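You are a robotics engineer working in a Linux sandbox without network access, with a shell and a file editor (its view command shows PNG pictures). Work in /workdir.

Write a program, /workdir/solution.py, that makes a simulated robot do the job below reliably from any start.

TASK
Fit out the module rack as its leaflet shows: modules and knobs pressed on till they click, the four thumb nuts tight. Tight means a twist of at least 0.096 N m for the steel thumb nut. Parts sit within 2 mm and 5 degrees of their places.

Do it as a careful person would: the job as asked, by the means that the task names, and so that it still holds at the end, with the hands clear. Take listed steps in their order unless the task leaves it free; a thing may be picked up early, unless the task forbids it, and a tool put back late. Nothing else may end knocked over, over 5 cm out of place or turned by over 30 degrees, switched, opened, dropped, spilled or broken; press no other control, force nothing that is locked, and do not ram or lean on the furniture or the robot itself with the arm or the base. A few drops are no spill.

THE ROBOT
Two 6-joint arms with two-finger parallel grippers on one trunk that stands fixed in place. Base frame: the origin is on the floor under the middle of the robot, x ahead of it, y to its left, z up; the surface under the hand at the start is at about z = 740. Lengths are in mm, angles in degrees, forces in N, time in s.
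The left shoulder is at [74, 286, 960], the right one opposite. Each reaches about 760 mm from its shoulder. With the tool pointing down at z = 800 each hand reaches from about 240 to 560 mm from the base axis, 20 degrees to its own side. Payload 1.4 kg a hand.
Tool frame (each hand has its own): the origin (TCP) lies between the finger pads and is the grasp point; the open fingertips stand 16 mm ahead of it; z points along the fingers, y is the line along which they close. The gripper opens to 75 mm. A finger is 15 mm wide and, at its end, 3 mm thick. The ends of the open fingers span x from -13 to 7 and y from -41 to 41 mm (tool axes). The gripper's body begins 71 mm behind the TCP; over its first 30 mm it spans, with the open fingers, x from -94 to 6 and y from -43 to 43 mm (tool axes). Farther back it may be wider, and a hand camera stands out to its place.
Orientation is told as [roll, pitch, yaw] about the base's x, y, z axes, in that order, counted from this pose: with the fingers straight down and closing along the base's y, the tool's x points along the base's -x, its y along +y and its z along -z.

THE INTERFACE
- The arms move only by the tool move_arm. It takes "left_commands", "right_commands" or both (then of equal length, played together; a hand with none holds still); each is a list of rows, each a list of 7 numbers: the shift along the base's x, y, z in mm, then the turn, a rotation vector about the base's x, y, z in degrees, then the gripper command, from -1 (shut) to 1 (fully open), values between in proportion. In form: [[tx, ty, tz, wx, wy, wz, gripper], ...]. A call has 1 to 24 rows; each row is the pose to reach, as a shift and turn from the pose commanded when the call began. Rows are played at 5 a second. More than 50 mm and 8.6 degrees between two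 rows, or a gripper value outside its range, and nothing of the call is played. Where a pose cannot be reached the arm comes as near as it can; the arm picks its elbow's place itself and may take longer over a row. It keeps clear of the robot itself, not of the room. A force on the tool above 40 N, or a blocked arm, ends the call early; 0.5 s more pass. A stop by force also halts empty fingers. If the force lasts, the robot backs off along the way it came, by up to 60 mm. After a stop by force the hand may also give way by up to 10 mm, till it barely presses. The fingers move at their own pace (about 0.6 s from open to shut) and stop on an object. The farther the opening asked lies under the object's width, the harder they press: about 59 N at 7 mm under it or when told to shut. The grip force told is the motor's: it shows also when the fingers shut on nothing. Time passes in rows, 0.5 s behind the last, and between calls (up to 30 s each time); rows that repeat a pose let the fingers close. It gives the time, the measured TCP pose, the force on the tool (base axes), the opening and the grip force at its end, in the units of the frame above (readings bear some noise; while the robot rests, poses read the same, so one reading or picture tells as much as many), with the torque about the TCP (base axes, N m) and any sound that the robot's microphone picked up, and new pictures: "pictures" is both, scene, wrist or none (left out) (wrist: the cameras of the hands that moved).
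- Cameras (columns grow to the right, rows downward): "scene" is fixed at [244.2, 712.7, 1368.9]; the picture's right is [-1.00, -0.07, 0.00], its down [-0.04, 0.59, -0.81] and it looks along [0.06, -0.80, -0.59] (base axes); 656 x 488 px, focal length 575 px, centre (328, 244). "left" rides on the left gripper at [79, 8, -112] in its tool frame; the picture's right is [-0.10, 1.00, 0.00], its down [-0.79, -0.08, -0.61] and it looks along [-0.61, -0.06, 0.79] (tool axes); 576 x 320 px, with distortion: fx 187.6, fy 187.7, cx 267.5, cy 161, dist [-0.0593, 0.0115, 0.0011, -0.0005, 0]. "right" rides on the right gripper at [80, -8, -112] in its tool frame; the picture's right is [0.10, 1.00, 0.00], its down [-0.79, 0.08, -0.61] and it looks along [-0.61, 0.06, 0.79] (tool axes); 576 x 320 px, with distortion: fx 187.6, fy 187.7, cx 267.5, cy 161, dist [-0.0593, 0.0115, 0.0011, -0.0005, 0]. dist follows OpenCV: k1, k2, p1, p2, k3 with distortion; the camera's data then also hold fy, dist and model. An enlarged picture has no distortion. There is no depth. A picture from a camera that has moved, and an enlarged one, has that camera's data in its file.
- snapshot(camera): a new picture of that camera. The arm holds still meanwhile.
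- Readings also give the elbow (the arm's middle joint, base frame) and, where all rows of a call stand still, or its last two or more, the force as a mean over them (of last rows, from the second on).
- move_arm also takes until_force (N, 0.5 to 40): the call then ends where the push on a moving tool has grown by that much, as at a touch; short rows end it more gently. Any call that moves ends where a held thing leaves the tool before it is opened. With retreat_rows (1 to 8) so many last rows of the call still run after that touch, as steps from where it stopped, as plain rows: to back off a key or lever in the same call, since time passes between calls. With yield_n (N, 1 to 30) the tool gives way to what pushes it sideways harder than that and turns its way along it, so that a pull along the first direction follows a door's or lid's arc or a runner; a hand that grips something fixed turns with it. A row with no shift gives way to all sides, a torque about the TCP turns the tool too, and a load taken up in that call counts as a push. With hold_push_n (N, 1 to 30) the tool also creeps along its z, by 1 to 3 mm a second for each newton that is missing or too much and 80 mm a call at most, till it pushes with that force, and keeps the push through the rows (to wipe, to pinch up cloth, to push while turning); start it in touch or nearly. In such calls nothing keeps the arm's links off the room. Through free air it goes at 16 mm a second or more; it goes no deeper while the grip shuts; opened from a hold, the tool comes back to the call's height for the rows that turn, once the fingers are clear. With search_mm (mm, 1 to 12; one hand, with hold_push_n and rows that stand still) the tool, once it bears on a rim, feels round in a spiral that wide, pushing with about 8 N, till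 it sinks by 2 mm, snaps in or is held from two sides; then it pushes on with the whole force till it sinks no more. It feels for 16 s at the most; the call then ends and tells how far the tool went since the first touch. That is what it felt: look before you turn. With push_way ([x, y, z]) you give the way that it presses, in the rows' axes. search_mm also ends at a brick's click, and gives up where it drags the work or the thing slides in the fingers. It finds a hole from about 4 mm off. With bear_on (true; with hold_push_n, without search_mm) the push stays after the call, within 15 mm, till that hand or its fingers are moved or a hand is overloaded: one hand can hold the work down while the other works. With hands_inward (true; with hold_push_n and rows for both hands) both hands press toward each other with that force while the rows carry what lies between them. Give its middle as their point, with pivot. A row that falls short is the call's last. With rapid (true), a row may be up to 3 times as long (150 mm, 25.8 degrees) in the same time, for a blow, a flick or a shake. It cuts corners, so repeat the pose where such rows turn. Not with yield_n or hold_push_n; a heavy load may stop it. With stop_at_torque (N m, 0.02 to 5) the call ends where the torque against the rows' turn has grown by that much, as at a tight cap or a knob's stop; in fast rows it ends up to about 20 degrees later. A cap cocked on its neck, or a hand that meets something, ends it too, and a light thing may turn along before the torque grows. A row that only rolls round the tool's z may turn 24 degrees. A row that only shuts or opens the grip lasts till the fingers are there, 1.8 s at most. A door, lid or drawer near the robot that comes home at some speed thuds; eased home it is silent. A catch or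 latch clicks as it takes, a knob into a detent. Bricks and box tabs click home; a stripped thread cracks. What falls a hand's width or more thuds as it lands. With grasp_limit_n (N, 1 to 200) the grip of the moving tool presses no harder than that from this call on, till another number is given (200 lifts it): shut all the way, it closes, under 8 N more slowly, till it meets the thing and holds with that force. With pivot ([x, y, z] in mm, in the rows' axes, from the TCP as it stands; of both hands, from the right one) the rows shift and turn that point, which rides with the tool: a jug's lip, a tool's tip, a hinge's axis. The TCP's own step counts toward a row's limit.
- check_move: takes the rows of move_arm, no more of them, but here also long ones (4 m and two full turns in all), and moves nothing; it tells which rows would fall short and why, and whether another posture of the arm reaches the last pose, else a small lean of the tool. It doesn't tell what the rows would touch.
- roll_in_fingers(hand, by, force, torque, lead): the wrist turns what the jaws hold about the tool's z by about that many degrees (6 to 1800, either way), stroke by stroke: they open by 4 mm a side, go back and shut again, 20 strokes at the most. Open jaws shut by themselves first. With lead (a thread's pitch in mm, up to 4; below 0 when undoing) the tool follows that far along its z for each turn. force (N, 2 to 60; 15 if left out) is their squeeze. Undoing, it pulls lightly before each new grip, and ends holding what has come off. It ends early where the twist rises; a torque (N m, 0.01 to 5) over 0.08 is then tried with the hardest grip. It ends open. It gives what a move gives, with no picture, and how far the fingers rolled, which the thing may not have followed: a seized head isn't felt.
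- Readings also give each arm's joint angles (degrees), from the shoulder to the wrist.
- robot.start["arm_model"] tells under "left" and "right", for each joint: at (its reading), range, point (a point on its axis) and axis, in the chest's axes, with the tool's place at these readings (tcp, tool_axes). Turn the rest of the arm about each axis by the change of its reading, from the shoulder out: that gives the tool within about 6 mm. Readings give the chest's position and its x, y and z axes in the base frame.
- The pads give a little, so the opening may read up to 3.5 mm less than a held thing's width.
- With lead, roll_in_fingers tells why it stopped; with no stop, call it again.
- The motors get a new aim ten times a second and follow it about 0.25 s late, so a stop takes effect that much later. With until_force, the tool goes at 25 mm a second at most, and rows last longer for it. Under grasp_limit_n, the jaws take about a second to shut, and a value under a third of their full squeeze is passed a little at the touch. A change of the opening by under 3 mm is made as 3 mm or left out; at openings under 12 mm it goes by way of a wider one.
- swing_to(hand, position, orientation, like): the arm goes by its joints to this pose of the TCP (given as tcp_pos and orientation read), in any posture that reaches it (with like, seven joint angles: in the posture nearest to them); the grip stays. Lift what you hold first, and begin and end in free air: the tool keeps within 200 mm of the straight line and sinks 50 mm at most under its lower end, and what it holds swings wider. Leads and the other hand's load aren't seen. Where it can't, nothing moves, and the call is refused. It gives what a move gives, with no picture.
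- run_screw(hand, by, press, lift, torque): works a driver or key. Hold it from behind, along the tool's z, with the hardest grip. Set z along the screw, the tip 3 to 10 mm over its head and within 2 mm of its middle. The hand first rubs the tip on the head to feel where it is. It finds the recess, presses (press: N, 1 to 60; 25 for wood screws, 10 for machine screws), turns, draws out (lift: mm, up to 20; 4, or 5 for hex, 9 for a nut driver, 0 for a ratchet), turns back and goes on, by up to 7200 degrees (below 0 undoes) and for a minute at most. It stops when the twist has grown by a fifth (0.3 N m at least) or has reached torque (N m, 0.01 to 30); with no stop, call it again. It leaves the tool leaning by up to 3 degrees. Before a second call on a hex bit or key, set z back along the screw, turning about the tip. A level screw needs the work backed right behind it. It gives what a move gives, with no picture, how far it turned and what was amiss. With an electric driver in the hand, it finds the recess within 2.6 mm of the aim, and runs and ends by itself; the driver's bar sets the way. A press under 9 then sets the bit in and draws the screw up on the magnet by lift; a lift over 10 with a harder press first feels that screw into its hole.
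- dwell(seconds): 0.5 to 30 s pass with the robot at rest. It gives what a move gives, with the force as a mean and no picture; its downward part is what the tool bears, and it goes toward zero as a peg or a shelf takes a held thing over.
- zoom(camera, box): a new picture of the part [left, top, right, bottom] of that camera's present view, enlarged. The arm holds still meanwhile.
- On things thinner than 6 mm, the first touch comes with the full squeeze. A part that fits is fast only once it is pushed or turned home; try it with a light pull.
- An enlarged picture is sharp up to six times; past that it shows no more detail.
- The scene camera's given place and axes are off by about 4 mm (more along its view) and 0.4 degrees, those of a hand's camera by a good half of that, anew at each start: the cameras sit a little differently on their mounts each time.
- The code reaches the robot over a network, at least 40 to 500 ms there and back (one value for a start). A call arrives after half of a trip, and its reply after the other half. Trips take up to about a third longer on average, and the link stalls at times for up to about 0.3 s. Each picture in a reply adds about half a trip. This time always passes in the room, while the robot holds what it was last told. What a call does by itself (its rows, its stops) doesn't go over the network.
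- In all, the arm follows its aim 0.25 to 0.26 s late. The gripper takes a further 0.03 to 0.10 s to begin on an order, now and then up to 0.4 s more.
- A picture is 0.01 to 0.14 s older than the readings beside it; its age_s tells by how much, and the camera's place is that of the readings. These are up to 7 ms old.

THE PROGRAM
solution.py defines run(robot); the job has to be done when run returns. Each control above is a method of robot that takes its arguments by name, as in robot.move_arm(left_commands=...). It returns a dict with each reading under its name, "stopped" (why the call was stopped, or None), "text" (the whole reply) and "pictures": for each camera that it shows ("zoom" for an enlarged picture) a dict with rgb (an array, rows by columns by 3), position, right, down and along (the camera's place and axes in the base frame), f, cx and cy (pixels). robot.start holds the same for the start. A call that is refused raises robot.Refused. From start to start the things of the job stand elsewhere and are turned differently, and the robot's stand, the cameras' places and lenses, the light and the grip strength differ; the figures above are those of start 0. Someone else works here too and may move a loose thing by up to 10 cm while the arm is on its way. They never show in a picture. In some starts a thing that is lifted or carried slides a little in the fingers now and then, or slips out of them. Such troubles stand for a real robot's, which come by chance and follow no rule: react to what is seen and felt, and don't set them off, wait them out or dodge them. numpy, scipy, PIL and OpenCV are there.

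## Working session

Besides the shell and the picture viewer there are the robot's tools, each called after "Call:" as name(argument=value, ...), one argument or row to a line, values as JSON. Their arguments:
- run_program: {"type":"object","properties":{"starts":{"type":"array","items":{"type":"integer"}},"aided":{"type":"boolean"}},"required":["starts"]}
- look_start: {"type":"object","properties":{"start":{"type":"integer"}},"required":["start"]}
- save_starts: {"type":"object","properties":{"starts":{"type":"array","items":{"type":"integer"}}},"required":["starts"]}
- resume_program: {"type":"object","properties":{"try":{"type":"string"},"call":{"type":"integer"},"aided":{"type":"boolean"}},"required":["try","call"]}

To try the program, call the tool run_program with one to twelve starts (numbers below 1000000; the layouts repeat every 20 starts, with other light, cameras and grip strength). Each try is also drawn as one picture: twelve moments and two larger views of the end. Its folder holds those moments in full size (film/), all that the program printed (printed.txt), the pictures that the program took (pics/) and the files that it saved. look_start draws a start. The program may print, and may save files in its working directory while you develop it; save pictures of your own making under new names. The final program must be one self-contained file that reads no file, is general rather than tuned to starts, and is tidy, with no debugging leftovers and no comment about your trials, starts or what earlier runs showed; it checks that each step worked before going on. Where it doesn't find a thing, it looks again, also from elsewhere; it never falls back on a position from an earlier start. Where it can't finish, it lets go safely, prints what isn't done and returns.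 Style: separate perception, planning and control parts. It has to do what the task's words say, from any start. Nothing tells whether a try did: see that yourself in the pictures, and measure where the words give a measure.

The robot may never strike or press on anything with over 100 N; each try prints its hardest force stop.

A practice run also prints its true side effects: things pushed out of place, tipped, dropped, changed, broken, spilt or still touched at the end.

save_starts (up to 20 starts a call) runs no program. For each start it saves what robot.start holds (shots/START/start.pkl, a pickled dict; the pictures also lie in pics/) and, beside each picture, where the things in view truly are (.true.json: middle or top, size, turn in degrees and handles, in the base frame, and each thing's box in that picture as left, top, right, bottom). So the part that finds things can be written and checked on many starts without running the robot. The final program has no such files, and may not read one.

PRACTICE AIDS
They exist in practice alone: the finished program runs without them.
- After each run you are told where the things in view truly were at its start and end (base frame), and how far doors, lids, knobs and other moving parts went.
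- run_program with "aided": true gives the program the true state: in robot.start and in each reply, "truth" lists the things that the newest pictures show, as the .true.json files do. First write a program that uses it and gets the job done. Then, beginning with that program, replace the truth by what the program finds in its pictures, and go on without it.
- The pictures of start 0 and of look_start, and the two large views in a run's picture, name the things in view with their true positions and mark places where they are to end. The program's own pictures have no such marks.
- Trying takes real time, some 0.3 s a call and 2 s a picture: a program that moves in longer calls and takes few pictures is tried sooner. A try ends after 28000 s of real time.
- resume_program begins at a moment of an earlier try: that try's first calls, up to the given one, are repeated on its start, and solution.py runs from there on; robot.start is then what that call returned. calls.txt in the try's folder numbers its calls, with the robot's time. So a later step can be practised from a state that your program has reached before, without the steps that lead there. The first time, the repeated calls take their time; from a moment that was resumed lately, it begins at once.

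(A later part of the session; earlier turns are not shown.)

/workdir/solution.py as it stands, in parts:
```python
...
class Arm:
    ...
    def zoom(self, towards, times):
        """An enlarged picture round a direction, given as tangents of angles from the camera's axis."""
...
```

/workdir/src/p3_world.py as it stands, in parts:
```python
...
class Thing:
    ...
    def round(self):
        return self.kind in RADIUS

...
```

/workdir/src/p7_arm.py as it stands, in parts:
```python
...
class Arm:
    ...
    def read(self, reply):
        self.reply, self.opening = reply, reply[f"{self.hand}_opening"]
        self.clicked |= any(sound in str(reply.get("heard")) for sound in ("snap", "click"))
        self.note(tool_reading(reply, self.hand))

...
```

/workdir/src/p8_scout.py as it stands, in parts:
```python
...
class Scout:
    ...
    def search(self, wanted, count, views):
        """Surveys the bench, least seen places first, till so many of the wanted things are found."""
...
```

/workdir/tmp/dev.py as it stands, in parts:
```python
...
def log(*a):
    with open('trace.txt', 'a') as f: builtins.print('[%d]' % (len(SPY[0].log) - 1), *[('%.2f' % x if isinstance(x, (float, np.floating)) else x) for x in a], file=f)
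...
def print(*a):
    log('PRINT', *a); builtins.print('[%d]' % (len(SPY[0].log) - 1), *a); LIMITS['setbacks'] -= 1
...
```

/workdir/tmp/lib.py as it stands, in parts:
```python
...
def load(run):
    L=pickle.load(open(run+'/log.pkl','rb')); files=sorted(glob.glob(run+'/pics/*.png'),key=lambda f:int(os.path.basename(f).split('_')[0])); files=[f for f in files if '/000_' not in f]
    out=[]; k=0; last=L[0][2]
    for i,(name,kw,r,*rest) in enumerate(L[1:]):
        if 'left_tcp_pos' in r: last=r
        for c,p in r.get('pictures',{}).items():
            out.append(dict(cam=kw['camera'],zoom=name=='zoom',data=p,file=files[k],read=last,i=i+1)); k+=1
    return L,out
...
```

```bash
cd /workdir; f=runs/037_start320/trace.txt; grep -n "MOUNTED\|thud\|FIT" $f | cut -c1-120 | head -50; awk -F'[][]' '$2>=118 && $2<=135' $f | grep -v "verdict\|NOPLAN" | cut -c1-190
```

```text
169:[129]     ! {'stopped': 'stopped in row 5 (right hand): the held thing left the tool; the commanded pose is now the 
228:[179]  MOUNTED red module True 499.60
232:[181] FIT module red True 502.00 cpu 51.64
256:[205]  MOUNTED blue module True 553.90
260:[207] FIT module blue True 556.30 cpu 2.96
281:[230]  MOUNTED yellow module True 606.70
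285:[232] FIT module yellow True 609.10 cpu 1.93
329:[281]  MOUNTED green module True 727.30
333:[283] FIT module green True 729.80 cpu 6.13
357:[308]  MOUNTED thumb nut False 781.70
428:[377] FIT nut red True 980.50 cpu 6.05
453:[404]  MOUNTED thumb nut False 1037.90
523:[471] FIT nut blue True 1233.10 cpu 7.74
547:[499]  MOUNTED thumb nut False 1295.70
623:[574] FIT nut yellow True 1510.20 cpu 7.34
648:[599]  MOUNTED thumb nut False 1559.50
722:[672] FIT nut green True 1772.50 cpu 7.25
751:[699]  MOUNTED red large knob True 1827.10
755:[701] FIT large red True 1829.60 cpu 2.34
790:[731]  MOUNTED blue large knob True 1891.70
794:[733] FIT large blue True 1894.10 cpu 3.79
836:[770]  MOUNTED yellow large knob True 1971.10
840:[772] FIT large yellow True 1973.60 cpu 5.03
868:[797]  MOUNTED green large knob True 2024.80
872:[799] FIT large green True 2027.30 cpu 2.81
899:[826]  MOUNTED red small knob True 2090.10
903:[828] FIT small red True 2092.60 cpu 2.15
931:[858]  MOUNTED blue small knob True 2161.20
935:[860] FIT small blue True 2163.60 cpu 2.43
964:[888]  MOUNTED yellow small knob True 2221.70
968:[890] FIT small yellow True 2224.10 cpu 2.69
1037:[960]  MOUNTED green small knob False 2396.00
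1052:[973] FIT small green True 2422.20 cpu 9.95
[119]     see r f351 cam [-0.5  0.2 -0.1  0.3  0.   0.2] B0.83 rm0.69 ym0.72 tn0.69 tn0.85 tn0.76 rlk0.84 ylk0.84 rsk0.86 ysk0.73
[120]    go [ 0.3 -0.7  0.6 -0.1  0.1 -0.3]
[121]     see r f356 cam [ 0.2 -0.3 -0.4  0.   0.1 -0. ] R0.80 B0.75 rm0.72 ym0.54 tn0.84 tn0.76 ylk0.76 rsk0.44 ysk0.74
[122]    dip [ 0.3 -0.4 -1.3 -0.2 -0.1  0. ] F[ 0.3 -0.4  1.4] Mz -0.01 op 20.4
[123]    fingers F[ 0.  -0.2  2.8] Mz 0.01 op 7.5 moved [-0.3  0.1 -0.1]
[124]     see r f358 cam [-0.5 -0.  -0.6  0.1  0.1 -0. ] R0.78 B0.31 rm0.67 ym0.64 tn0.77 tn0.81 blk0.83 ylk0.74 rsk0.77 ysk0.75 held [ 0.   0.9  0.4 -0.5  0.4 -0.5]
[126]     see r f358 cam [-0.2 -1.4 -0.7  0.1  0.   0. ] R0.82 B0.60 rm0.19 ym0.60 tn0.80 tn0.77 blk0.64 ylk0.84 rsk0.63 ysk0.72 gsk0.73 held [ 0. -0. -0.  0. -0.  0.]
[126]     find_held 0.77 [ -1.   -5.5 -24.8  -7.8   3.   -0.4]
[126]     see r f358 cam [-0.2 -0.3  0.1  0.  -0.1 -0. ] R0.78 B0.85 rm0.82 bm0.85 ym0.68 tn0.80 tn0.78 rlk0.84 blk0.65 ylk0.84 rsk0.62 ysk0.72 gsk0.74 held [2.4 0.6 2.3 0.1 2.3 0. ]
[126] PRINT Setback: the red module has shifted in the fingers.
[128]     see r f356 cam [-0.3 -0.1 -0.1  0.   0.   0. ] R0.71 B0.84 rm0.82 bm0.81 ym0.71 tn0.80 tn0.81 rlk0.82 blk0.70 ylk0.84 rsk0.74 ysk0.77 gsk0.56 held [ 0.4  0.1  0.3  0.   0.6 -0.1]
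[128]  PLAN red module via cost 5.6/3.0 right w8/21 yaw69 tilt43 roll-0 -> [  25. -248.   -0.] a0 yaw-88 tilt-34 roll-0 cpu 0
[129]     ! {'stopped': 'stopped in row 5 (right hand): the held thing left the tool; the commanded pose is now the measured one', 'heard': 'thud'}
[129] PRINT Setback: the right arm stopped: stopped in row 5 (right hand): the held thing left the tool; the commanded pose is now the measured one.
[132]     see r f346 cam [ 0.5  0.6  0.9 -0.2  0.   0.1] R0.74 B0.70 tn0.81 ylk0.74 ysk0.81
[132]  examined yellow module [   3.5 -169.    36.1] a0 0.88
[135]     see r f350 cam [-0.4 -0.2 -0.2  0.   0.   0.1] B0.46 ym0.67 rlk0.85
```

```bash
cd /workdir; f=runs/037_start320/trace.txt; awk -F'[][]' '$2>=890 && $2<=975' $f | grep -v "verdict\|NOPLAN" | cut -c1-200 | tail -75
```

```text
[900]    fingers F[3.4 0.4 5.4] Mz -0.01 op 15.3 moved [-1.7 -0.4 -1. ]
[901]     see l f740 cam [-0.1  0.  -0.   0.   0.  -0. ] gsk0.00 held [-0.1  0.  -0.1  0.  -0.  -0. ]
[901]     find_held 0.00 [-0.7 -1.4  1.5  1.3 11.9  0.9]
[903]     see l f740 cam [0.  0.1 0.  0.  0.  0. ] gsk0.72 held [ 0.2 -1.4  0.7  0.2 -3.9 -0.8]
[903]  PLAN green small knob via cost 11.0/4.2 left w16/24 yaw-7 tilt-25 roll4 -> [-72. 155.  11.] a90 yaw60 tilt-29 roll4 cpu 0
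[905]     see l f357 cam [-1.1 -1.   0.8 -0.  -0.4 -0.1] R0.75 B0.85 rm0.80 tn0.75 rlk0.72 gsk0.75 held [ 0.1 -0.1  0.1 -0.1 -0.2  0.2]
[906]    go [-0.4  0.4  0.6  0.1  0.3  0.4]
[907]     see l f740 cam [-0. -0. -0.  0. -0. -0.] gsk0.70 held [-0.1 -0.  -0.1  0.1  0.1 -0. ]
[908]    dip [-0.7  0.7 -3.4 -0.1  0.2 -0.1] F[ 1.4 -0.2  0.8] Mz -0.07 op 15.3
[909]    fingers F[ 0.7 -0.7  1.7] Mz -0.01 op 33.3 moved [-0.2  0.  -0. ]
[910]  SET green small knob 2277.10
[912]     see l f704 cam [-0.3  0.  -0.2  0.   0.  -0. ] R0.80
[912]  examined green small knob [-71.2 162.9   7.6] a89 0.85
[912]  PLAN green small knob via cost 9.2/0.4 left w16/32 yaw60 tilt29 roll-0 -> [-111.  120.    2.] a20 yaw42 tilt-40 roll0 cpu 1
[914]     see l f529 cam [ 0.2 -0.7 -0.  -0.1 -0.   0. ] R0.80 gsk0.79
[915]    go [ 0.5  0.1  0.6 -0.3 -0.4  0.1]
[916]     see l f733 cam [-0.3 -0.  -0.3  0.   0.  -0. ] gsk0.74
[917]    dip [ 0.1 -0.1 -0.8  0.   0.1 -0.1] F[ 0.3 -0.4  1.8] Mz 0.03 op 31.2
[918]    fingers F[-0.7  0.   1.4] Mz 0.02 op 14.7 moved [-0.7  0.7 -0.1]
[919]     see l f740 cam [-0.  -0.   0.2  0.1 -0.   0. ] gsk0.71 held [-0.9 -0.1 -0.5  0.  -1.   0. ]
[921]     see l f740 cam [-0.  -0.3 -0.4 -0.1 -0.2 -0. ] B0.85 gsk0.77 held [ 0. -0.  0. -0. -0. -0.]
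[921]  PICKED green small knob [-1.1 -0.1 -1.4  0.  -1.   0. ] 2299.30
[923]     see l f358 cam [-0.7  0.3  0.5 -0.2 -0.2  0. ] R0.48 B0.84 rm0.81 bm0.77 tn0.77 tn0.71 tn0.68 rlk0.70 blk0.64 gsk0.82 held [0.  0.  0.  0.  0.1 0. ]
[924]    go [0.3 0.9 1.1 0.2 0.1 0. ]
[925]     see l f740 cam [-0.3 -0.1  0.1  0.  -0.  -0. ] R0.72 gsk0.81 held [-0.   0.  -0.  -0.1 -0.1 -0.2]
[926]    dip [-0.7  0.7  2.5  0.1  0.5 -0.1] F[-3.7  2.1  5.9] Mz 0.12 op 14.7
[927]    dip [ 0.3 -0.1  3.2  0.2  1.1 -0.1] F[-5.4  3.6  7.7] Mz 0.19 op 14.7
[928]    fingers F[-2.   3.   7.7] Mz 0.31 op 32.4 moved [-3.3  1.3  2.1]
[929]  SET green small knob 2318.80
[931]     see l f677 cam [-0.2 -0.  -0.2 -0.   0.   0. ] 
[931]  examined green small knob [-112.7  120.7    8.6] a0 0.88
[931]  PLAN green small knob final cost 2.1/0.7 right w16/32 yaw156 tilt8 roll-0 -> [ 46. -63.  68.] a0 yaw-76 tilt8 roll0 cpu 0
[935]     see r f538 cam [ 0.3 -1.   0.3 -0.1 -0.  -0. ] R0.62 rm0.79 tn0.72 gsk0.78
[936]    go [ 0.5 -1.  -0.5 -0.1 -0.2 -0.2]
[937]     see r f737 cam [ 0.4 -0.4 -0.3  0.1  0.   0. ] R0.77 rm0.56 gsk0.77
[938]    go [-3.4 -4.9 -1.  -0.9  0.6 -0.1]
[939]    dip [ 0.8  2.2 -0.1  0.5 -0.2  0.1] F[-0.3 -1.7  2.5] Mz 0.03 op 31.8
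[940]    fingers F[-2.4 -4.   2.9] Mz -0.02 op 14.7 moved [-1.  -1.8 -0.7]
[941]     see r f740 cam [ 0.3 -0.1  0.5 -0.  -0.  -0. ] R0.71 rm0.60 gsk0.55 held [-2.   0.1 -0.8 -0.  -0.4  0. ]
[943]     see r f740 cam [ 0.1 -0.  -0.1  0.1 -0.1  0.1] B0.85 gsk0.62 held [-0.1 -0.1 -0.2  0.3 -0.3 -0. ]
[943]  PICKED green small knob [-1.8  0.  -1.7  0.3 -0.6 -0. ] 2355.30
[946]     see r f358 cam [-0.4  1.3  0.8  0.  -0.   0.2] R0.84 B0.84 ym0.84 gm0.75 tn0.80 ylk0.71 glk0.68 ysk0.78 gsk0.70 held [-0.   0.1  0.2 -0.  -0.2  0. ]
[947]    go [-0.8  2.3  1.7  0.   0.   0.1]
[948]     see r f739 cam [ 0.4 -0.1  0.4  0.  -0.1 -0.1] R0.84 B0.85 ym0.79 gm0.74 glk0.76 gsk0.63 held [-0.1 -0.  -0.4  0.2 -0.6 -0. ]
[949]    go [-0.9  1.4  0.5  0.1  0.1  0. ]
[950]     see r f740 cam [-0.1  0.3  0.  -0.   0.  -0. ] R0.84 B0.85 ym0.77 gm0.72 glk0.81 ysk0.68 gsk0.60 held [-0.1 -0.   0.   0.1 -0.4 -0. ]
[951]    dip [-0.7  1.6 -2.5  0.2 -0.1  0.4] gap [2.7 2.5 9.2] F[0.8 1.3 4.2] Mz -0.01 op 14.7
[951]    felt -2.17
[952]    go [-2.1 -1.4 -5.5 -0.2  0.7 -0.1]
[953]     see r f740 cam [ 0.5  0.2 -1.   0.   0.  -0. ] R0.83 B0.85 ym0.77 gm0.74 ysk0.68 gsk0.70 held [ 0.4 -0.1 -0.1  0.1  0.2 -0. ]
[954]    dip [ 2.  -0.6 -1.7  0.1 -0.7  0. ] gap [ 2.1 -0.5  8.7] F[-0.2  0.2  2.9] Mz -0.05 op 14.7
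[955]    press (3.0,) [ 0.9 -1.   1.7 -0.  -0.4  0. ] gap [ 1.  -1.   3.5] F[-1.9 -0.5  1.3] Mz -0.01 op 14.7
[956]    press (14, 0.0) [ 1.  -0.3  1.9 -0.1 -0.2 -0.1] gap [ 1.1 -0.3  1.9] F[-3.5 -3.3 -1.1] Mz 0.02 op 14.7
[957]    press (20, 0.0) [ 1.  -0.3  1.5 -0.1 -0.2  0. ] gap [ 1.  -0.4  1.5] F[-3.6 -1.3 -0.7] Mz -0.01 op 14.7
[958]    press (26, 0.0) [ 0.9 -0.4  0.9 -0.1 -0.2  0. ] gap [ 0.9 -0.4  0.9] F[-0.7 -0.5 -0.5] Mz 0.02 op 14.7
[959]    press (31, 0.0) [ 0.8 -0.1  0.9  0.  -0.2  0.1] gap [ 0.9 -0.1  0.9] F[ 0.  -0.4  0.6] Mz 0.0 op 14.7
[960]    fingers F[-0.5 -0.4 -0.2] Mz -0.01 op 23.7 moved [0.2 0.1 0.6]
[960]  MOUNTED green small knob False 2396.00
[961]    go [ 1.   0.5  0.2  0.  -0.1 -0. ]
[962]     see r f738 cam [-0.1 -0.   0.3 -0.1 -0.  -0. ] R0.82 B0.85 ym0.72 gm0.73 glk0.78 ysk0.78 gsk0.78
[962]    height 1.36
[965]     see r f356 cam [-0.2 -0.1 -0.  -0.  -0.1  0. ] R0.81 B0.84 bm0.86 ym0.82 gm0.74 tn0.79 ylk0.78 glk0.66 ysk0.82 gsk0.81
[965]    height 1.37
[966]    go [-1.  -0.1  0.5  0.3 -0.2 -0.2]
[967]    dip [ 0.7  0.3  0.5  0.2 -0.4  0.1] F[0.6 0.2 3.2] Mz -0.02 op 0.0
[968]    press (14, 0.0) [-0.3 -0.3 -0.9 -0.1  0.1  0.1] F[1.3 1.3 0.8] Mz 0.0 op 0.0
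[969]    press (20, 0.0) [-0.3 -0.3 -0.9 -0.1  0.1  0.2] F[-0.1 -0.7 -1.3] Mz -0.02 op 0.0
[970]    press (26, 0.0) [-0.1 -0.2 -1.1 -0.1  0.1  0.1] F[3.8 2.8 1.2] Mz -0.01 op 0.0
[971]    press (31, 0.0) [-0.4 -0.3 -1.5 -0.2  0.2  0.1] F[2.4 1.  0.5] Mz 0.01 op 0.0
[972]    go [ 0.4  0.5 -0.1  0.1 -0.2  0. ]
[973]     see r f735 cam [-0.3  0.5  0.4  0.   0.1  0. ] R0.81 B0.85 ym0.75 gm0.72 glk0.68 ysk0.81 gsk0.79
[973]    height 0.71
[973] FIT small green True 2422.20 cpu 9.95
[974] PRINT The rack is fitted out.
[974] END 2428.60 cpu 173.16
```

```bash
cd /workdir; find runs/037_start320 -maxdepth 1 -not -name "o*.jpg" | head -20; find runs/037_start320/film -maxdepth 1 | head -30; grep -c . runs/037_start320/printed.txt; grep "MOUNTED.*\(knob\|module\) False" runs/03[0-7]_start*/trace.txt | cut -c1-120
cat > tmp/hts.py <<'E'
import re,glob,numpy as np
H={}
for f in sorted(glob.glob('runs/03[0-7]_start*/trace.txt')):
    L=open(f).read().split('\n')
    for i,l in enumerate(L):
        m=re.search(r'MOUNTED \w+ (large knob|small knob|module) True',l)
        if m:
            h=[x for x in L[i:i+5] if 'height' in x]
            pr=[x for x in L[max(0,i-9):i] if 'press' in x and 'gap' in x]
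            g=[float(re.search(r'gap \[(.*?)\]',x).group(1).split()[2]) for x in pr]
            fs=[re.search(r'press \((\d+)',x).group(1) for x in pr]
            if h and g: H.setdefault(m.group(1),[]).append((float(h[0].split()[-1]),g[-1],int(fs[-1]),g[-2] if len(g)>1 else np.nan))
for k,v in H.items():
    v=np.array(v); print(k,len(v),'seen',np.percentile(v[:,0],[0,5,25,50,75,95,100]).round(2),'gap',np.percentile(v[:,1],[0,5,50,95,100]).round(1),'before',np.nanpercentile(v[:,3],[0,5,50,95,100]).round(1),dict(zip(*np.unique(v[:,2],return_counts=True))))
E
python3 tmp/hts.py
```

```text
runs/037_start320
runs/037_start320/film
runs/037_start320/calls.txt
runs/037_start320/solution.py
runs/037_start320/trace.txt
runs/037_start320/printed.txt
runs/037_start320/pics
runs/037_start320/log.pkl
runs/037_start320/film.png
runs/037_start320/film
runs/037_start320/film/06_834s.png
runs/037_start320/film/11_2429s.png
runs/037_start320/film/10_2044s.png
runs/037_start320/film/00_0s.png
runs/037_start320/film/03_219s.png
runs/037_start320/film/05_572s.png
runs/037_start320/film/07_1034s.png
runs/037_start320/film/04_358s.png
runs/037_start320/film/09_1660s.png
runs/037_start320/film/08_1277s.png
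runs/037_start320/film/01_53s.png
runs/037_start320/film/02_108s.png
3
runs/033_start242/trace.txt:[846]  MOUNTED blue small knob False 1940.60
runs/036_start302/trace.txt:[835]  MOUNTED blue small knob False 1957.60
runs/037_start320/trace.txt:[960]  MOUNTED green small knob False 2396.00
module 196 seen [-0.18 -0.    0.17  0.28  0.38  0.5   0.63] gap [-2.1 -0.8  0.3  1.2  1.5] before [-0.9 -0.3  1.2  2.3  5.1] {np.float64(21.0): np.int64(189), np.float64(26.0): np.int64(7)}
large knob 183 seen [-0.55 -0.14  0.    0.09  0.14  0.21  0.34] gap [-0.2  0.1  0.8  1.6  2.3] before [0.1 1.  1.7 3.5 5.7] {np.float64(14.0): np.int64(183)}
small knob 174 seen [-0.16  0.04  0.11  0.15  0.18  0.27  0.47] gap [-0.5  0.   0.6  1.5  2.9] before [0.1 0.5 1.4 3.1 4.8] {np.float64(14.0): np.int64(174)}
```

View /workdir/runs/037_start320/o0973.jpg

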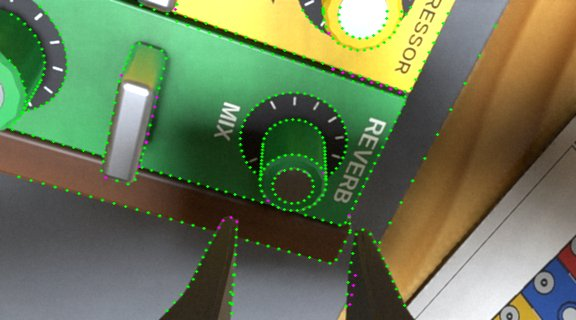

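```bash
cd /workdir; awk -F'[][]' '$2>=832 && $2<=862' runs/033_start242/trace.txt | grep -v "verdict\|NOPLAN\|  see " | cut -c1-150; echo; awk -F'[][]' '$2>=822 && $2<=850' runs/036_start302/trace.txt | grep -v "verdict\|NOPLAN\|  see " | cut -c1-150; grep -n "def knob_shape" -A22 src/p1_shape.py; grep -n "^KNOB_Z\|^SHAFT\|KNOB_\|PANEL_Z =" src/p1_shape.py | head
```

```text
[832]    dip [ 0.2  3.6 -0.3  0.8 -0.5  0.5] gap [-0.2  1.1  8.8] F[0.2 0.7 2.3] Mz -0.02 op 14.6
[833]    go [ 1.3 -0.5 -1.4 -0.3  0.1 -0.3]
[834]     find_held 0.57 [ 2.5  2.8  0.7  7.6 -6.3  0.3]
[835]    dip [ 0.3  3.7 -1.6  0.9 -0.5  0.4] gap [-0.1  0.9  9. ] F[-1.9 -1.   2.5] Mz -0.04 op 14.6
[836]    dip [ 1.4  1.8 -0.5  0.5 -0.9 -0.2] gap [ 1.2 -1.9  9.3] F[0.8 1.  2.5] Mz 0.05 op 14.6
[837]    dip [ 0.3  1.7 -0.6  0.8 -0.8  0.1] gap [-0.2 -1.4  9. ] F[0.1 1.  2.4] Mz -0.05 op 14.6
[838]    dip [ 0.1  1.  -0.   0.7 -0.6  0.1] gap [-0.4 -1.5  9.1] F[-0.6  0.5  2.5] Mz -0.01 op 14.6
[839]    dip [ 1.8  2.2  0.4  0.9 -0.9  0.1] gap [1.5 0.1 9.8] F[-3.  -3.   4.2] Mz 0.0 op 14.6
[840]    dip [ 2.9  1.6  0.5  0.8 -1.  -0.2] gap [ 2.3 -0.6  9.9] F[-2.4 -1.5  3.3] Mz 0.05 op 14.6
[841]    dip [ 1.   1.3 -2.   0.6 -0.3  0.2] gap [-0.5 -0.7  7.9] F[-0.6 -2.2  2.1] Mz -0.03 op 14.6
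[842]    press (3.0,) [-0.2 -1.6  1.6  0.3 -0.1 -0. ] gap [-0.1 -1.5  2.8] F[-3.4 -2.4  2.6] Mz 0.07 op 14.6
[843]    press (14, 0.0) [ 0.5 -0.6  0.2  0.5 -0.1  0. ] gap [ 0.5 -0.4  0.3] F[-2.5 -2.3  0.6] Mz -0.04 op 14.6
[844]    press (20, 0.0) [ 1.2 -0.9  1.  -0.1  0.3 -0.3] gap [ 1.2 -0.9  0.9] F[-4.6 -5.6  1.2] Mz 0.05 op 14.6
[845]     ! {'stopped': 'stopped in row 12 (right hand): the arm was blocked; the commanded pose is now the measured one'}
[846]    fingers F[-2.4 -1.8  1.3] Mz -0.01 op 23.6 moved [-0.  -0.4  2.1]
[846]  MOUNTED blue small knob False 1940.60
[847]    go [ -7.   -6.8 -19.8  -3.3   2.9   0.3]
[848]    height 0.85
[855]    height 1.22
[856]    go [ 0.   1.1 -2.2 -0.1  0.1  0. ]
[857]    go [ 0.  -0.4  1.3  0.   0.4 -0.1]
[858]    dip [-2.3 -0.4 -0.6  0.2  0.4 -0.1] F[ 6.5 -1.9  6.1] Mz -0.04 op 0.0
[859]    press (14, 0.0) [ 0.1  0.1  0.2 -0.1 -0.3 -0.2] F[-5.2  2.7  0.4] Mz -0.01 op 0.0
[860]    press (20, 0.0) [ 0.3  0.2  0.6  0.1 -0.1 -0.2] F[-2.9  1.9  0.8] Mz -0.01 op 0.0
[861]    press (26, 0.0) [ 0.3  0.2  0.4  0.1 -0.1 -0.3] F[0.6 0.3 1.8] Mz -0.02 op 0.0
[862]    press (31, 0.0) [ 0.   0.3 -0.  -0.  -0.3 -0.3] F[0.3 0.  2. ] Mz -0.02 op 0.0

[822]    dip [ 1.1  2.5 -0.5  0.8 -0.6  0. ] gap [-1.3  2.9  9.9] F[-0.2 -0.1  2.3] Mz -0.02 op 14.8
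[823]    dip [-0.4  2.  -0.7  0.4 -0.3  0. ] gap [-2.6  1.5  9.3] F[1.  0.8 2.8] Mz -0.02 op 14.8
[824]    dip [ 1.4  1.3 -2.   0.5 -0.4  0. ] gap [-0.1  0.5  8. ] F[-0.2  1.   1.7] Mz -0.08 op 14.8
[825]    press (3.0,) [-0.2  0.5  4.1  0.5 -0.3  0.1] gap [-0.1  0.7  5.3] F[-3.1 -2.1  2.4] Mz 0.02 op 14.8
[826]    dip [ 2.   0.4 -0.3  0.3 -0.6 -0.4] gap [ 0.6 -1.   9.7] F[-2.8 -3.   2. ] Mz -0.04 op 14.8
[827]    dip [ 2.4  0.6 -0.   0.5 -0.7 -0.3] gap [ 0.9 -0.2  9.9] F[-0.1  0.4  1.5] Mz -0.02 op 14.8
[828]    go [-0.5 -0.5 -1.5 -0.3  0.3 -0.1]
[830]    dip [ 2.6  0.3 -1.9  0.6 -0.6 -0.2] gap [ 0.5 -0.4  8.6] F[0.3 0.3 1.9] Mz -0.03 op 14.8
[831]    press (3.0,) [-0.3 -1.2  2.7  0.3 -0.3 -0.1] gap [-0.2 -1.1  4.5] F[-2.5 -2.4  2.4] Mz 0.0 op 14.8
[832]    press (14, 0.0) [ 0.8 -0.1 -1.   0.2 -0.2 -0.1] gap [ 0.9 -0.  -0.9] F[-1.4 -0.9 -0.2] Mz -0.02 op 14.8
[833]    press (20, 0.0) [ 0.8  0.1 -0.8  0.2 -0.  -0.2] gap [ 0.8  0.2 -0.7] F[ 5.8  6.7 -1.1] Mz -0.06 op 14.8
[834]     ! {'stopped': 'stopped in row 12 (right hand): the arm was blocked; the commanded pose is now the measured one'}
[835]    fingers F[-4.7 -4.2  1.7] Mz -0.01 op 23.8 moved [-2.4 -2.5 -2. ]
[835]  MOUNTED blue small knob False 1957.60
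[836]    go [ -6.1  -6.8 -17.8  -2.7   2.4  -0.2]
[837]    height -0.64
[844]    height -0.20
[845]    go [ 2.4  0.9  1.5 -0.3 -0.5  0.2]
[846]    go [ 0.2  1.2 -0.2 -0.1  0.1  0.1]
[847]    dip [-0.9  0.4  0.3  0.2  0.1 -0.1] F[1.9 0.4 4. ] Mz 0.0 op 0.0
[848]    press (14, 0.0) [-0.3  0.1  1.1  0.1  0.2  0. ] F[ 0.5 -0.4  0.3] Mz 0.02 op 0.0
[849]    press (20, 0.0) [-1.   0.3  0.4  0.1  0.4  0. ] F[ 3.  -1.6  1.6] Mz 0.0 op 0.0
[850]    press (26, 0.0) [-1.   0.5  0.3  0.2  0.4  0. ] F[-1.9  2.4  0.5] Mz -0.01 op 0.0
175:def knob_shape(size, colour):
176-    radius, height = RADIUS[size], HEIGHT[size]
177-    shape = Shape().cylinder(0, 0, radius, (0, height - 1.25), colour)
178-    shape.cylinder(0, 0, radius - 1.25, (height - 1.25, height - 0.1), colour, [])
179-    shape.cylinder(0, 0, 0.615 * radius, (height - 0.1, height), "steel", ["top"])
180-    return shape.cylinder(0, 0, 3.2, (-0.03, 0), "dark", ["bottom"]).done()
181-
182-
183-def nut_shape():
184-    shape = Shape().cylinder(0, 0, RADIUS["nut"], (3.6, HEIGHT["nut"]), "steel")
185-    shape.cylinder(0, 0, 6.6, (0, 3.6), "steel", ["flank", "bottom"])
186-    return shape.cylinder(0, 0, 2.5, (-0.03, HEIGHT["nut"] + 0.03), "any", ["top", "bottom"]).done()
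187-
188-
189-def board_shape():
190-    x, y = np.outer(BOARD_HALF, [-1, 1])
191-    shape = Shape().box(x, y, (-0.1, 0), "grey", "top").box(x, y, (-10, -0.1), "any", "none")
192-    return shape.box((-200, 220), (-345, 345), (-40, -10), "wood", "none").done()
193-
194-
195-def finger_blocks(shape, opening, sides=(-1, 1), sections=slice(None)):
196-    for k in sides:
197-        cuts = [(x0, x1, *sorted((k * (opening / 2 + y0), k * (opening / 2 + y1))), z)
136:KNOB_Z, SHAFT_X = 54.8, {"large": -26.0, "small": 46.0}
156:        shape.cylinder(x, 0, 4.6, (PANEL_Z, KNOB_Z), "steel", ["top"])
157:        shape.cylinder(x, 0, 3.0, (KNOB_Z, 65.3), "steel", ["top", "flank"])
```

```bash
cd /workdir; grep -n "SEAT_Z.*=\|^HEIGHT\|^RADIUS\|BOARD_Z.*=" src/p[01]*.py | head -5; awk -F'[][]' '$2>=862 && $2<=890' runs/033_start242/trace.txt | grep -v "verdict\|NOPLAN\|  see " | cut -c1-150 | head -12; echo; awk -F'[][]' '$2>=850 && $2<=860' runs/036_start302/trace.txt | grep -v "verdict\|NOPLAN\|  see " | cut -c1-150 | head -8; for r in 033_start242 036_start302 037_start320; do echo $r; grep "heard" runs/$r/trace.txt | cut -c1-60 | tail -5; grep "PLAN.*small knob final\|MOUNTED.*small" runs/$r/trace.txt | cut -c1-150; done
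```

```text
src/p1_shape.py:131:TABLE_Z, BOARD_Z = 740.0, 750.0
src/p1_shape.py:134:SEAT_Z, STUD_TOP = 12.7, 74.0                                      # in the rack, above the board
src/p1_shape.py:137:RADIUS = {"large": 10.6, "small": 7.75, "nut": 9.15}
src/p1_shape.py:138:HEIGHT = {"large": 17.3, "small": 17.3, "nut": 12.8}
[862]    press (31, 0.0) [ 0.   0.3 -0.  -0.  -0.3 -0.3] F[0.3 0.  2. ] Mz -0.02 op 0.0
[863]    go [-1.7  0.1 -4.9  0.   0.5 -0. ]
[864]    height 0.55
[864] FIT small blue True 1980.40 cpu 2.93
[864]  PLAN yellow small knob final cost 2.0/0.0 left w16/32 yaw-113 tilt15 roll0 -> [ 46. -21.  68.] a0 yaw-28 tilt15 roll0 cpu 0
[867]    go [-1.4  0.3 -0.1  0.2  0.4 -0.3]
[869]    dip [ 2.  -0.5 -0.3 -0.2 -0.   0.1] F[ 1.  -1.1  3.8] Mz -0.06 op 31.0
[870]    fingers F[-0.5 -0.3  8.3] Mz -0.02 op 14.6 moved [-0.4  0.1 -0.2]
[873]  PICKED yellow small knob [-0.7 -0.1 -0.5  0.1 -0.5 -0. ] 1997.60
[876]    go [ 0.2  0.3  0.2 -0.1 -0.3 -0. ]
[878]    go [ 0.3  0.9  1.7 -0.  -0.2  0. ]
[880]    dip [-0.  -2.3 -2.  -0.1 -0.2 -0.1] gap [1.7 0.7 9.7] F[ 3.8 -1.9  5.3] Mz 0.01 op 14.6

[850]    press (26, 0.0) [-1.   0.5  0.3  0.2  0.4  0. ] F[-1.9  2.4  0.5] Mz -0.01 op 0.0
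[851]    press (31, 0.0) [-1.3  0.7 -0.2  0.2  0.4  0. ] F[ 2.7 -1.5  2.4] Mz 0.02 op 0.0
[852]    go [-1.1  0.3 -4.1  0.2  0.5 -0.1]
[853]    height 0.15
[853] FIT small blue True 1999.30 cpu 3.58
[855]  examined yellow small knob [-204.  -151.6    8.7] a0 0.85
[855]  PLAN yellow small knob final cost 2.0/0.0 left w16/32 yaw-65 tilt15 roll-0 -> [ 46. -21.  67.] a0 yaw-28 tilt15 roll0 cpu 0
[858]    go [-0.9  0.1  1.   0.1 -0.1  0.1]
033_start242
[742]     ! {'heard': 'snap'}
[772]     ! {'heard': 'snap'}
[801]     ! {'heard': 'snap'}
[886]     ! {'heard': 'snap'}
[914]     ! {'heard': 'snap'}
[779]  PLAN red small knob final cost 7.0/6.1 left w16/32 yaw2 tilt15 roll-0 -> [46. 63. 67.] a0 yaw-29 tilt15 roll0 cpu 0
[802]  MOUNTED red small knob True 1853.40
[805]  PLAN blue small knob final cost 10.6/2.4 right w16/32 yaw-1 tilt46 roll-1 -> [46. 21. 67.] a0 yaw47 tilt45 roll-0 cpu 0
[846]  MOUNTED blue small knob False 1940.60
[864]  PLAN yellow small knob final cost 2.0/0.0 left w16/32 yaw-113 tilt15 roll0 -> [ 46. -21.  68.] a0 yaw-28 tilt15 roll0 cpu 0
[887]  MOUNTED yellow small knob True 2022.00
[892]  PLAN green small knob final cost 2.7/0.2 left w16/32 yaw-18 tilt23 roll0 -> [ 46. -63.  68.] a0 yaw-28 tilt23 roll-0 cpu 0
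[915]  MOUNTED green small knob True 2069.30
036_start302
[738]     ! {'heard': 'snap'}
[767]     ! {'heard': 'snap'}
[794]     ! {'heard': 'snap'}
[877]     ! {'heard': 'snap'}
[905]     ! {'heard': 'snap'}
[773]  PLAN red small knob final cost 7.0/6.1 left w16/32 yaw2 tilt15 roll0 -> [46. 63. 67.] a0 yaw-13 tilt15 roll0 cpu 1
[795]  MOUNTED red small knob True 1875.30
[801]  PLAN blue small knob final cost 9.9/1.7 right w16/32 yaw-4 tilt45 roll-0 -> [46. 21. 67.] a0 yaw47 tilt45 roll0 cpu 0
[835]  MOUNTED blue small knob False 1957.60
[855]  PLAN yellow small knob final cost 2.0/0.0 left w16/32 yaw-65 tilt15 roll-0 -> [ 46. -21.  67.] a0 yaw-28 tilt15 roll0 cpu 0
[878]  MOUNTED yellow small knob True 2045.20
[883]  PLAN green small knob final cost 2.7/0.2 left w16/32 yaw26 tilt23 roll-0 -> [ 46. -63.  67.] a0 yaw-28 tilt23 roll-0 cpu 0
[906]  MOUNTED green small knob True 2094.50
037_start320
[769]     ! {'heard': 'snap'}
[796]     ! {'heard': 'snap'}
[825]     ! {'heard': 'snap'}
[857]     ! {'heard': 'snap'}
[887]     ! {'heard': 'snap'}
[801]  PLAN red small knob final cost 4.4/1.9 left w16/32 yaw-49 tilt-8 roll0 -> [46. 63. 67.] a0 yaw75 tilt-7 roll-0 cpu 0
[826]  MOUNTED red small knob True 2090.10
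[833]  PLAN blue small knob final cost 2.4/0.0 right w16/32 yaw-105 tilt15 roll0 -> [46. 21. 68.] a0 yaw30 tilt15 roll0 cpu 0
[858]  MOUNTED blue small knob True 2161.20
[863]  PLAN yellow small knob final cost 1.4/0.0 right w16/32 yaw93 tilt8 roll-0 -> [ 46. -21.  68.] a0 yaw-75 tilt7 roll0 cpu 0
[888]  MOUNTED yellow small knob True 2221.70
[931]  PLAN green small knob final cost 2.1/0.7 right w16/32 yaw156 tilt8 roll-0 -> [ 46. -63.  68.] a0 yaw-76 tilt8 roll0 cpu 0
[960]  MOUNTED green small knob False 2396.00
```

```bash
cd /workdir; python3 - <<'E'
import pickle,numpy as np
np.set_printoptions(precision=1,suppress=True,linewidth=200)
for r,a,b in (('037_start320',950,975),('033_start242',841,865),('036_start302',830,854)):
    L=pickle.load(open(f'runs/{r}/log.pkl','rb'))
    print(r,[ (i,L[i][0],L[i][2].get('heard')) for i in range(len(L)) if L[i][2].get('heard')][-6:])
L=pickle.load(open('runs/037_start320/log.pkl','rb'))
print([k for k in L[968][2]])
for i in list(range(954,962))+list(range(965,973))+[885,886,887,888]:
    n,kw,r,_=L[i]
    if n!='move_arm': continue
    h='left' if 'left_commands' in kw else 'right'; rows=np.array(kw[h+'_commands'])
    print(i,h,len(rows),'minz',rows[:,2].min().round(1),'end',rows[-1,:3],np.array(r[h+'_tcp_pos']),r[h+'_contact_force'])
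E
grep "MOUNTED.*\(knob\|module\) False" runs/02[0-9]_start*/trace.txt | cut -c1-120
```

```text
037_start320 [(730, 'move_arm', 'snap'), (769, 'move_arm', 'snap'), (796, 'move_arm', 'snap'), (825, 'move_arm', 'snap'), (857, 'move_arm', 'snap'), (887, 'move_arm', 'snap')]
033_start242 [(714, 'move_arm', 'snap'), (742, 'move_arm', 'snap'), (772, 'move_arm', 'snap'), (801, 'move_arm', 'snap'), (886, 'move_arm', 'snap'), (914, 'move_arm', 'snap')]
036_start302 [(708, 'move_arm', 'snap'), (738, 'move_arm', 'snap'), (767, 'move_arm', 'snap'), (794, 'move_arm', 'snap'), (877, 'move_arm', 'snap'), (905, 'move_arm', 'snap')]
['stopped', 'clock', 'left_tcp_pos', 'left_orientation', 'left_contact_force', 'left_mean force', 'left_moment', 'left_opening', 'left_grip_force', 'left_joint angles', 'left_elbow', 'right_tcp_pos', 'right_orientation', 'right_contact_force', 'right_mean force', 'right_moment', 'right_opening', 'right_grip_force', 'right_joint angles', 'right_elbow', "right joints allow a turn about the tool's z of", 'chest position', 'chest axes', 'pictures']
954 right 7 minz -20.0 end [ -0.8   4.5 -20. ] [456.4 -90.1 840.3] [-0.2, 0.2, 2.9]
955 right 5 minz -3.8 end [-1.9 -2.  -3.8] [455.2 -90.5 834.4] [-1.9, -0.5, 1.3]
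956 right 10 minz -36.7 end [4.2 3.7 7.4] [455.7 -89.6 833.2] [-3.5, -3.3, -1.1]
957 right 10 minz -61.4 end [0.4 0.2 0.4] [455.6 -90.4 832.5] [-3.6, -1.3, -0.7]
958 right 10 minz -78.5 end [-0.  -0.8 -0.3] [455.6 -90.4 832.5] [-0.7, -0.5, -0.5]
959 right 10 minz -90.8 end [0.1 0.1 0.5] [455.7 -90.3 832.5] [0.0, -0.4, 0.6]
960 right 4 minz 0.0 end [0. 0. 0.] [456.1 -90.  833. ] [-0.5, -0.4, -0.2]
961 right 8 minz 15.0 end [ 3.2  0.3 33.1] [457.5 -89.9 857.9] [0.8, 0.0, -2.6]
966 right 5 minz -10.5 end [ -3.2   0.7 -10.5] [453.8 -89.5 861.8] [-2.2, -2.0, 1.5]
967 right 7 minz -15.0 end [  0.2  -1.1 -15. ] [455.1 -88.4 851.8] [0.6, 0.2, 3.2]
968 right 10 minz -32.5 end [ 3.2  1.  12.2] [455.  -88.6 851.1] [1.3, 1.3, 0.8]
969 right 10 minz -62.4 end [0.2 0.1 0.2] [455.1 -89.1 851.2] [-0.1, -0.7, -1.3]
970 right 10 minz -79.4 end [ 0.1 -0.5  0.1] [455.6 -89.5 850.8] [3.8, 2.8, 1.2]
971 right 10 minz -93.2 end [ 0.3 -0.5 -0.2] [455.7 -89.5 850.8] [2.4, 1.0, 0.5]
972 right 8 minz 12.6 end [ 1.7 -0.4 30.6] [456.4 -89.5 875.5] [0.8, 0.9, -1.6]
885 right 7 minz -0.2 end [ 0.5  1.4 -0.2] [457.2 -51.  840.3] [0.4, 0.6, 2.8]
886 right 5 minz -4.5 end [-2.6 -2.1 -4.5] [456.4 -51.5 836.4] [-1.5, -1.1, 1.2]
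887 right 10 minz -39.5 end [3.5 3.6 8.1] [456.3 -50.6 834.2] [-3.8, -2.7, -1.9]
888 right 4 minz 0.0 end [0. 0. 0.] [456.6 -50.3 834.1] [0.9, 0.0, 0.9]
```

```bash
cd /workdir; cat > tmp/mk_test.py <<'E'
import pickle,sys
L=pickle.load(open('runs/037_start320/log.pkl','rb'))
calls={i:(L[i][0],L[i][1]) for i in range(950,974)}
open('solution.py','w').write('CALLS='+repr(calls)+'\n'+open(sys.argv[1]).read())
E
cat > tmp/t1.py <<'E'
import numpy as np
def show(robot,tag,r=None):
    z=robot.zoom(**CALLS[953][1]); t=z.get('truth')
    things=t if isinstance(t,list) else t
    out=[x for x in things if 'green' in str(x.get('name',x)) and 'large' not in str(x.get('name',x))] if isinstance(things,list) else things
    print(tag,(r or {}).get('heard'),(r or {}).get('stopped'),(r or {}).get('right_tcp_pos'),(r or {}).get('right_contact_force'),str(out)[:420])
def run(robot):
    show(robot,'start')
    for i in (956,957,958,959):
        r=robot.move_arm(**CALLS[i][1]); show(robot,i,r)
    for k in range(3):
        r=robot.move_arm(right_commands=[[0,0,4,0,0,0,-1]]*4); show(robot,'pull%d'%k,r)
    r=robot.move_arm(right_commands=[[0,0,-12,0,0,0,-1]]*4); show(robot,'down',r)
    r=robot.move_arm(**CALLS[957][1]); show(robot,'again',r)
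E
python3 tmp/mk_test.py tmp/t1.py
```

```text
(no output)
```

Call:
resume_program(
  try="037_start320",
  call=955,
  aided=true,
)

```text
start 320: the program ran to its end; ended at 2409 s after 19 calls; force stops 0; side effects: rack green small is still touched; picture: runs/038_start320/film.png
truly, at the start (base frame, mm): red module middle [383.0, -289.0, 770.0], turned -109.0 degrees; large red knob middle [284.0, -206.0, 758.0], turned -75.0 degrees; small red knob middle [214.0, 119.0, 758.0], turned 132.0 degrees; steel thumb nut middle [256.0, 156.0, 756.0], turned -63.0 degrees; blue module middle [421.0, 140.0, 786.0], turned -90.0 degrees; large blue knob middle [297.0, 147.0, 758.0], turned 65.0 degrees; small blue knob middle [283.0, -324.0, 758.0], turned 140.0 degrees; steel thumb nut middle [253.0, 78.0, 756.0], turned -112.0 degrees; yellow module middle [421.0, -200.0, 786.0], turned -90.0 degrees; large yellow knob middle [288.0, -104.0, 758.0], turned 164.0 degrees; small yellow knob middle [291.0, -27.0, 758.0], turned -56.0 degrees; steel thumb nut middle [235.0, -85.0, 756.0], turned -152.0 degrees; green module middle [454.0, 242.0, 770.0], turned -28.0 degrees; large green knob middle [282.0, -271.0, 758.0], turned 132.0 degrees; small green knob middle [170.0, 267.0, 748.0], turned 85.0 degrees; steel thumb nut middle [226.0, -209.0, 756.0], turned 110.0 degrees
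truly, at the end (base frame, mm): red module middle [411.0, 34.0, 799.0], turned -90.0 degrees; large red knob middle [385.0, 34.0, 826.0], turned -43.0 degrees; small red knob middle [457.0, 34.0, 826.0], turned -104.0 degrees; steel thumb nut middle [351.0, 34.0, 822.0], turned -45.0 degrees; blue module middle [411.0, -8.0, 799.0], turned -90.0 degrees; large blue knob middle [385.0, -8.0, 826.0], turned 13.0 degrees; small blue knob middle [457.0, -8.0, 826.0], turned -83.0 degrees; steel thumb nut middle [351.0, -8.0, 822.0], turned -91.0 degrees; yellow module middle [411.0, -50.0, 799.0], turned -90.0 degrees; large yellow knob middle [385.0, -50.0, 826.0], turned 75.0 degrees; small yellow knob middle [457.0, -50.0, 826.0], turned 135.0 degrees; steel thumb nut middle [351.0, -92.0, 822.0], turned 150.0 degrees; green module middle [411.0, -92.0, 799.0], turned -90.0 degrees; large green knob middle [385.0, -92.0, 826.0], turned 69.0 degrees; small green knob middle [457.0, -93.0, 828.0], turned -178.0 degrees; steel thumb nut middle [351.0, -50.0, 822.0], turned 120.0 degrees
ze': [16.0, 16.0, 17.0], 'yaw': -178.0, 'tilt': 2, 'foot_top_z': [819.0, 837.0]}]
958 None None [455.7, -90.4, 832.3] [0.4, -0.5, -0.2] [{'name': 'green module', 'centre': [411.0, -92.0, 799.0], 'size': [41.0, 136.0, 73.0], 'yaw': -90.0, 'tilt': 0, 'foot_top_z': [762.0, 835.0]}, {'name': 'small green knob', 'centre': [457.0, -93.0, 828.0], 'size': [16.0, 16.0, 17.0], 'yaw': -178.0, 'tilt': 2, 'foot_top_z': [819.0, 837.0]}]
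959 None None [455.8, -90.2, 832.4] [1.5, -0.9, 1.6] [{'name': 'green module', 'centre': [411.0, -92.0, 799.0], 'size': [41.0, 136.0, 73.0], 'yaw': -90.0, 'tilt': 0, 'foot_top_z': [762.0, 835.0]}, {'name': 'small green knob', 'centre': [457.0, -93.0, 828.0], 'size': [16.0, 16.0, 17.0], 'yaw': -178.0, 'tilt': 2, 'foot_top_z': [819.0, 837.0]}]
pull0 None None [455.7, -90.5, 832.6] [1.3, 0.5, -1.2] [{'name': 'green module', 'centre': [411.0, -92.0, 799.0], 'size': [41.0, 136.0, 73.0], 'yaw': -90.0, 'tilt': 0, 'foot_top_z': [762.0, 835.0]}, {'name': 'small green knob', 'centre': [457.0, -93.0, 828.0], 'size': [16.0, 16.0, 17.0], 'yaw': -178.0, 'tilt': 2, 'foot_top_z': [819.0, 837.0]}]
pull1 None None [455.1, -90.3, 833.6] [0.1, -1.7, -2.4] [{'name': 'green module', 'centre': [411.0, -92.0, 799.0], 'size': [41.0, 136.0, 73.0], 'yaw': -90.0, 'tilt': 0, 'foot_top_z': [762.0, 835.0]}, {'name': 'small green knob', 'centre': [457.0, -93.0, 829.0], 'size': [16.0, 16.0, 17.0], 'yaw': -178.0, 'tilt': 2, 'foot_top_z': [820.0, 838.0]}]
pull2 None None [455.0, -90.5, 836.8] [1.8, 0.0, -2.4] [{'name': 'green module', 'centre': [411.0, -92.0, 799.0], 'size': [41.0, 136.0, 73.0], 'yaw': -90.0, 'tilt': 0, 'foot_top_z': [762.0, 835.0]}, {'name': 'small green knob', 'centre': [457.0, -93.0, 832.0], 'size': [16.0, 16.0, 17.0], 'yaw': -178.0, 'tilt': 2, 'foot_top_z': [823.0, 841.0]}]
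down None None [456.0, -89.8, 834.3] [4.3, 2.3, 0.6] [{'name': 'green module', 'centre': [411.0, -92.0, 799.0], 'size': [41.0, 136.0, 73.0], 'yaw': -90.0, 'tilt': 0, 'foot_top_z': [762.0, 835.0]}, {'name': 'small green knob', 'centre': [457.0, -92.0, 830.0], 'size': [16.0, 16.0, 17.0], 'yaw': -178.0, 'tilt': 2, 'foot_top_z': [821.0, 839.0]}]
again None None [455.6, -90.2, 832.3] [1.0, 0.7, -0.2] [{'name': 'green module', 'centre': [411.0, -92.0, 799.0], 'size': [41.0, 136.0, 73.0], 'yaw': -90.0, 'tilt': 0, 'foot_top_z': [762.0, 835.0]}, {'name': 'small green knob', 'centre': [457.0, -93.0, 828.0], 'size': [16.0, 16.0, 17.0], 'yaw': -178.0, 'tilt': 2, 'foot_top_z': [819.0, 837.0]}]
```

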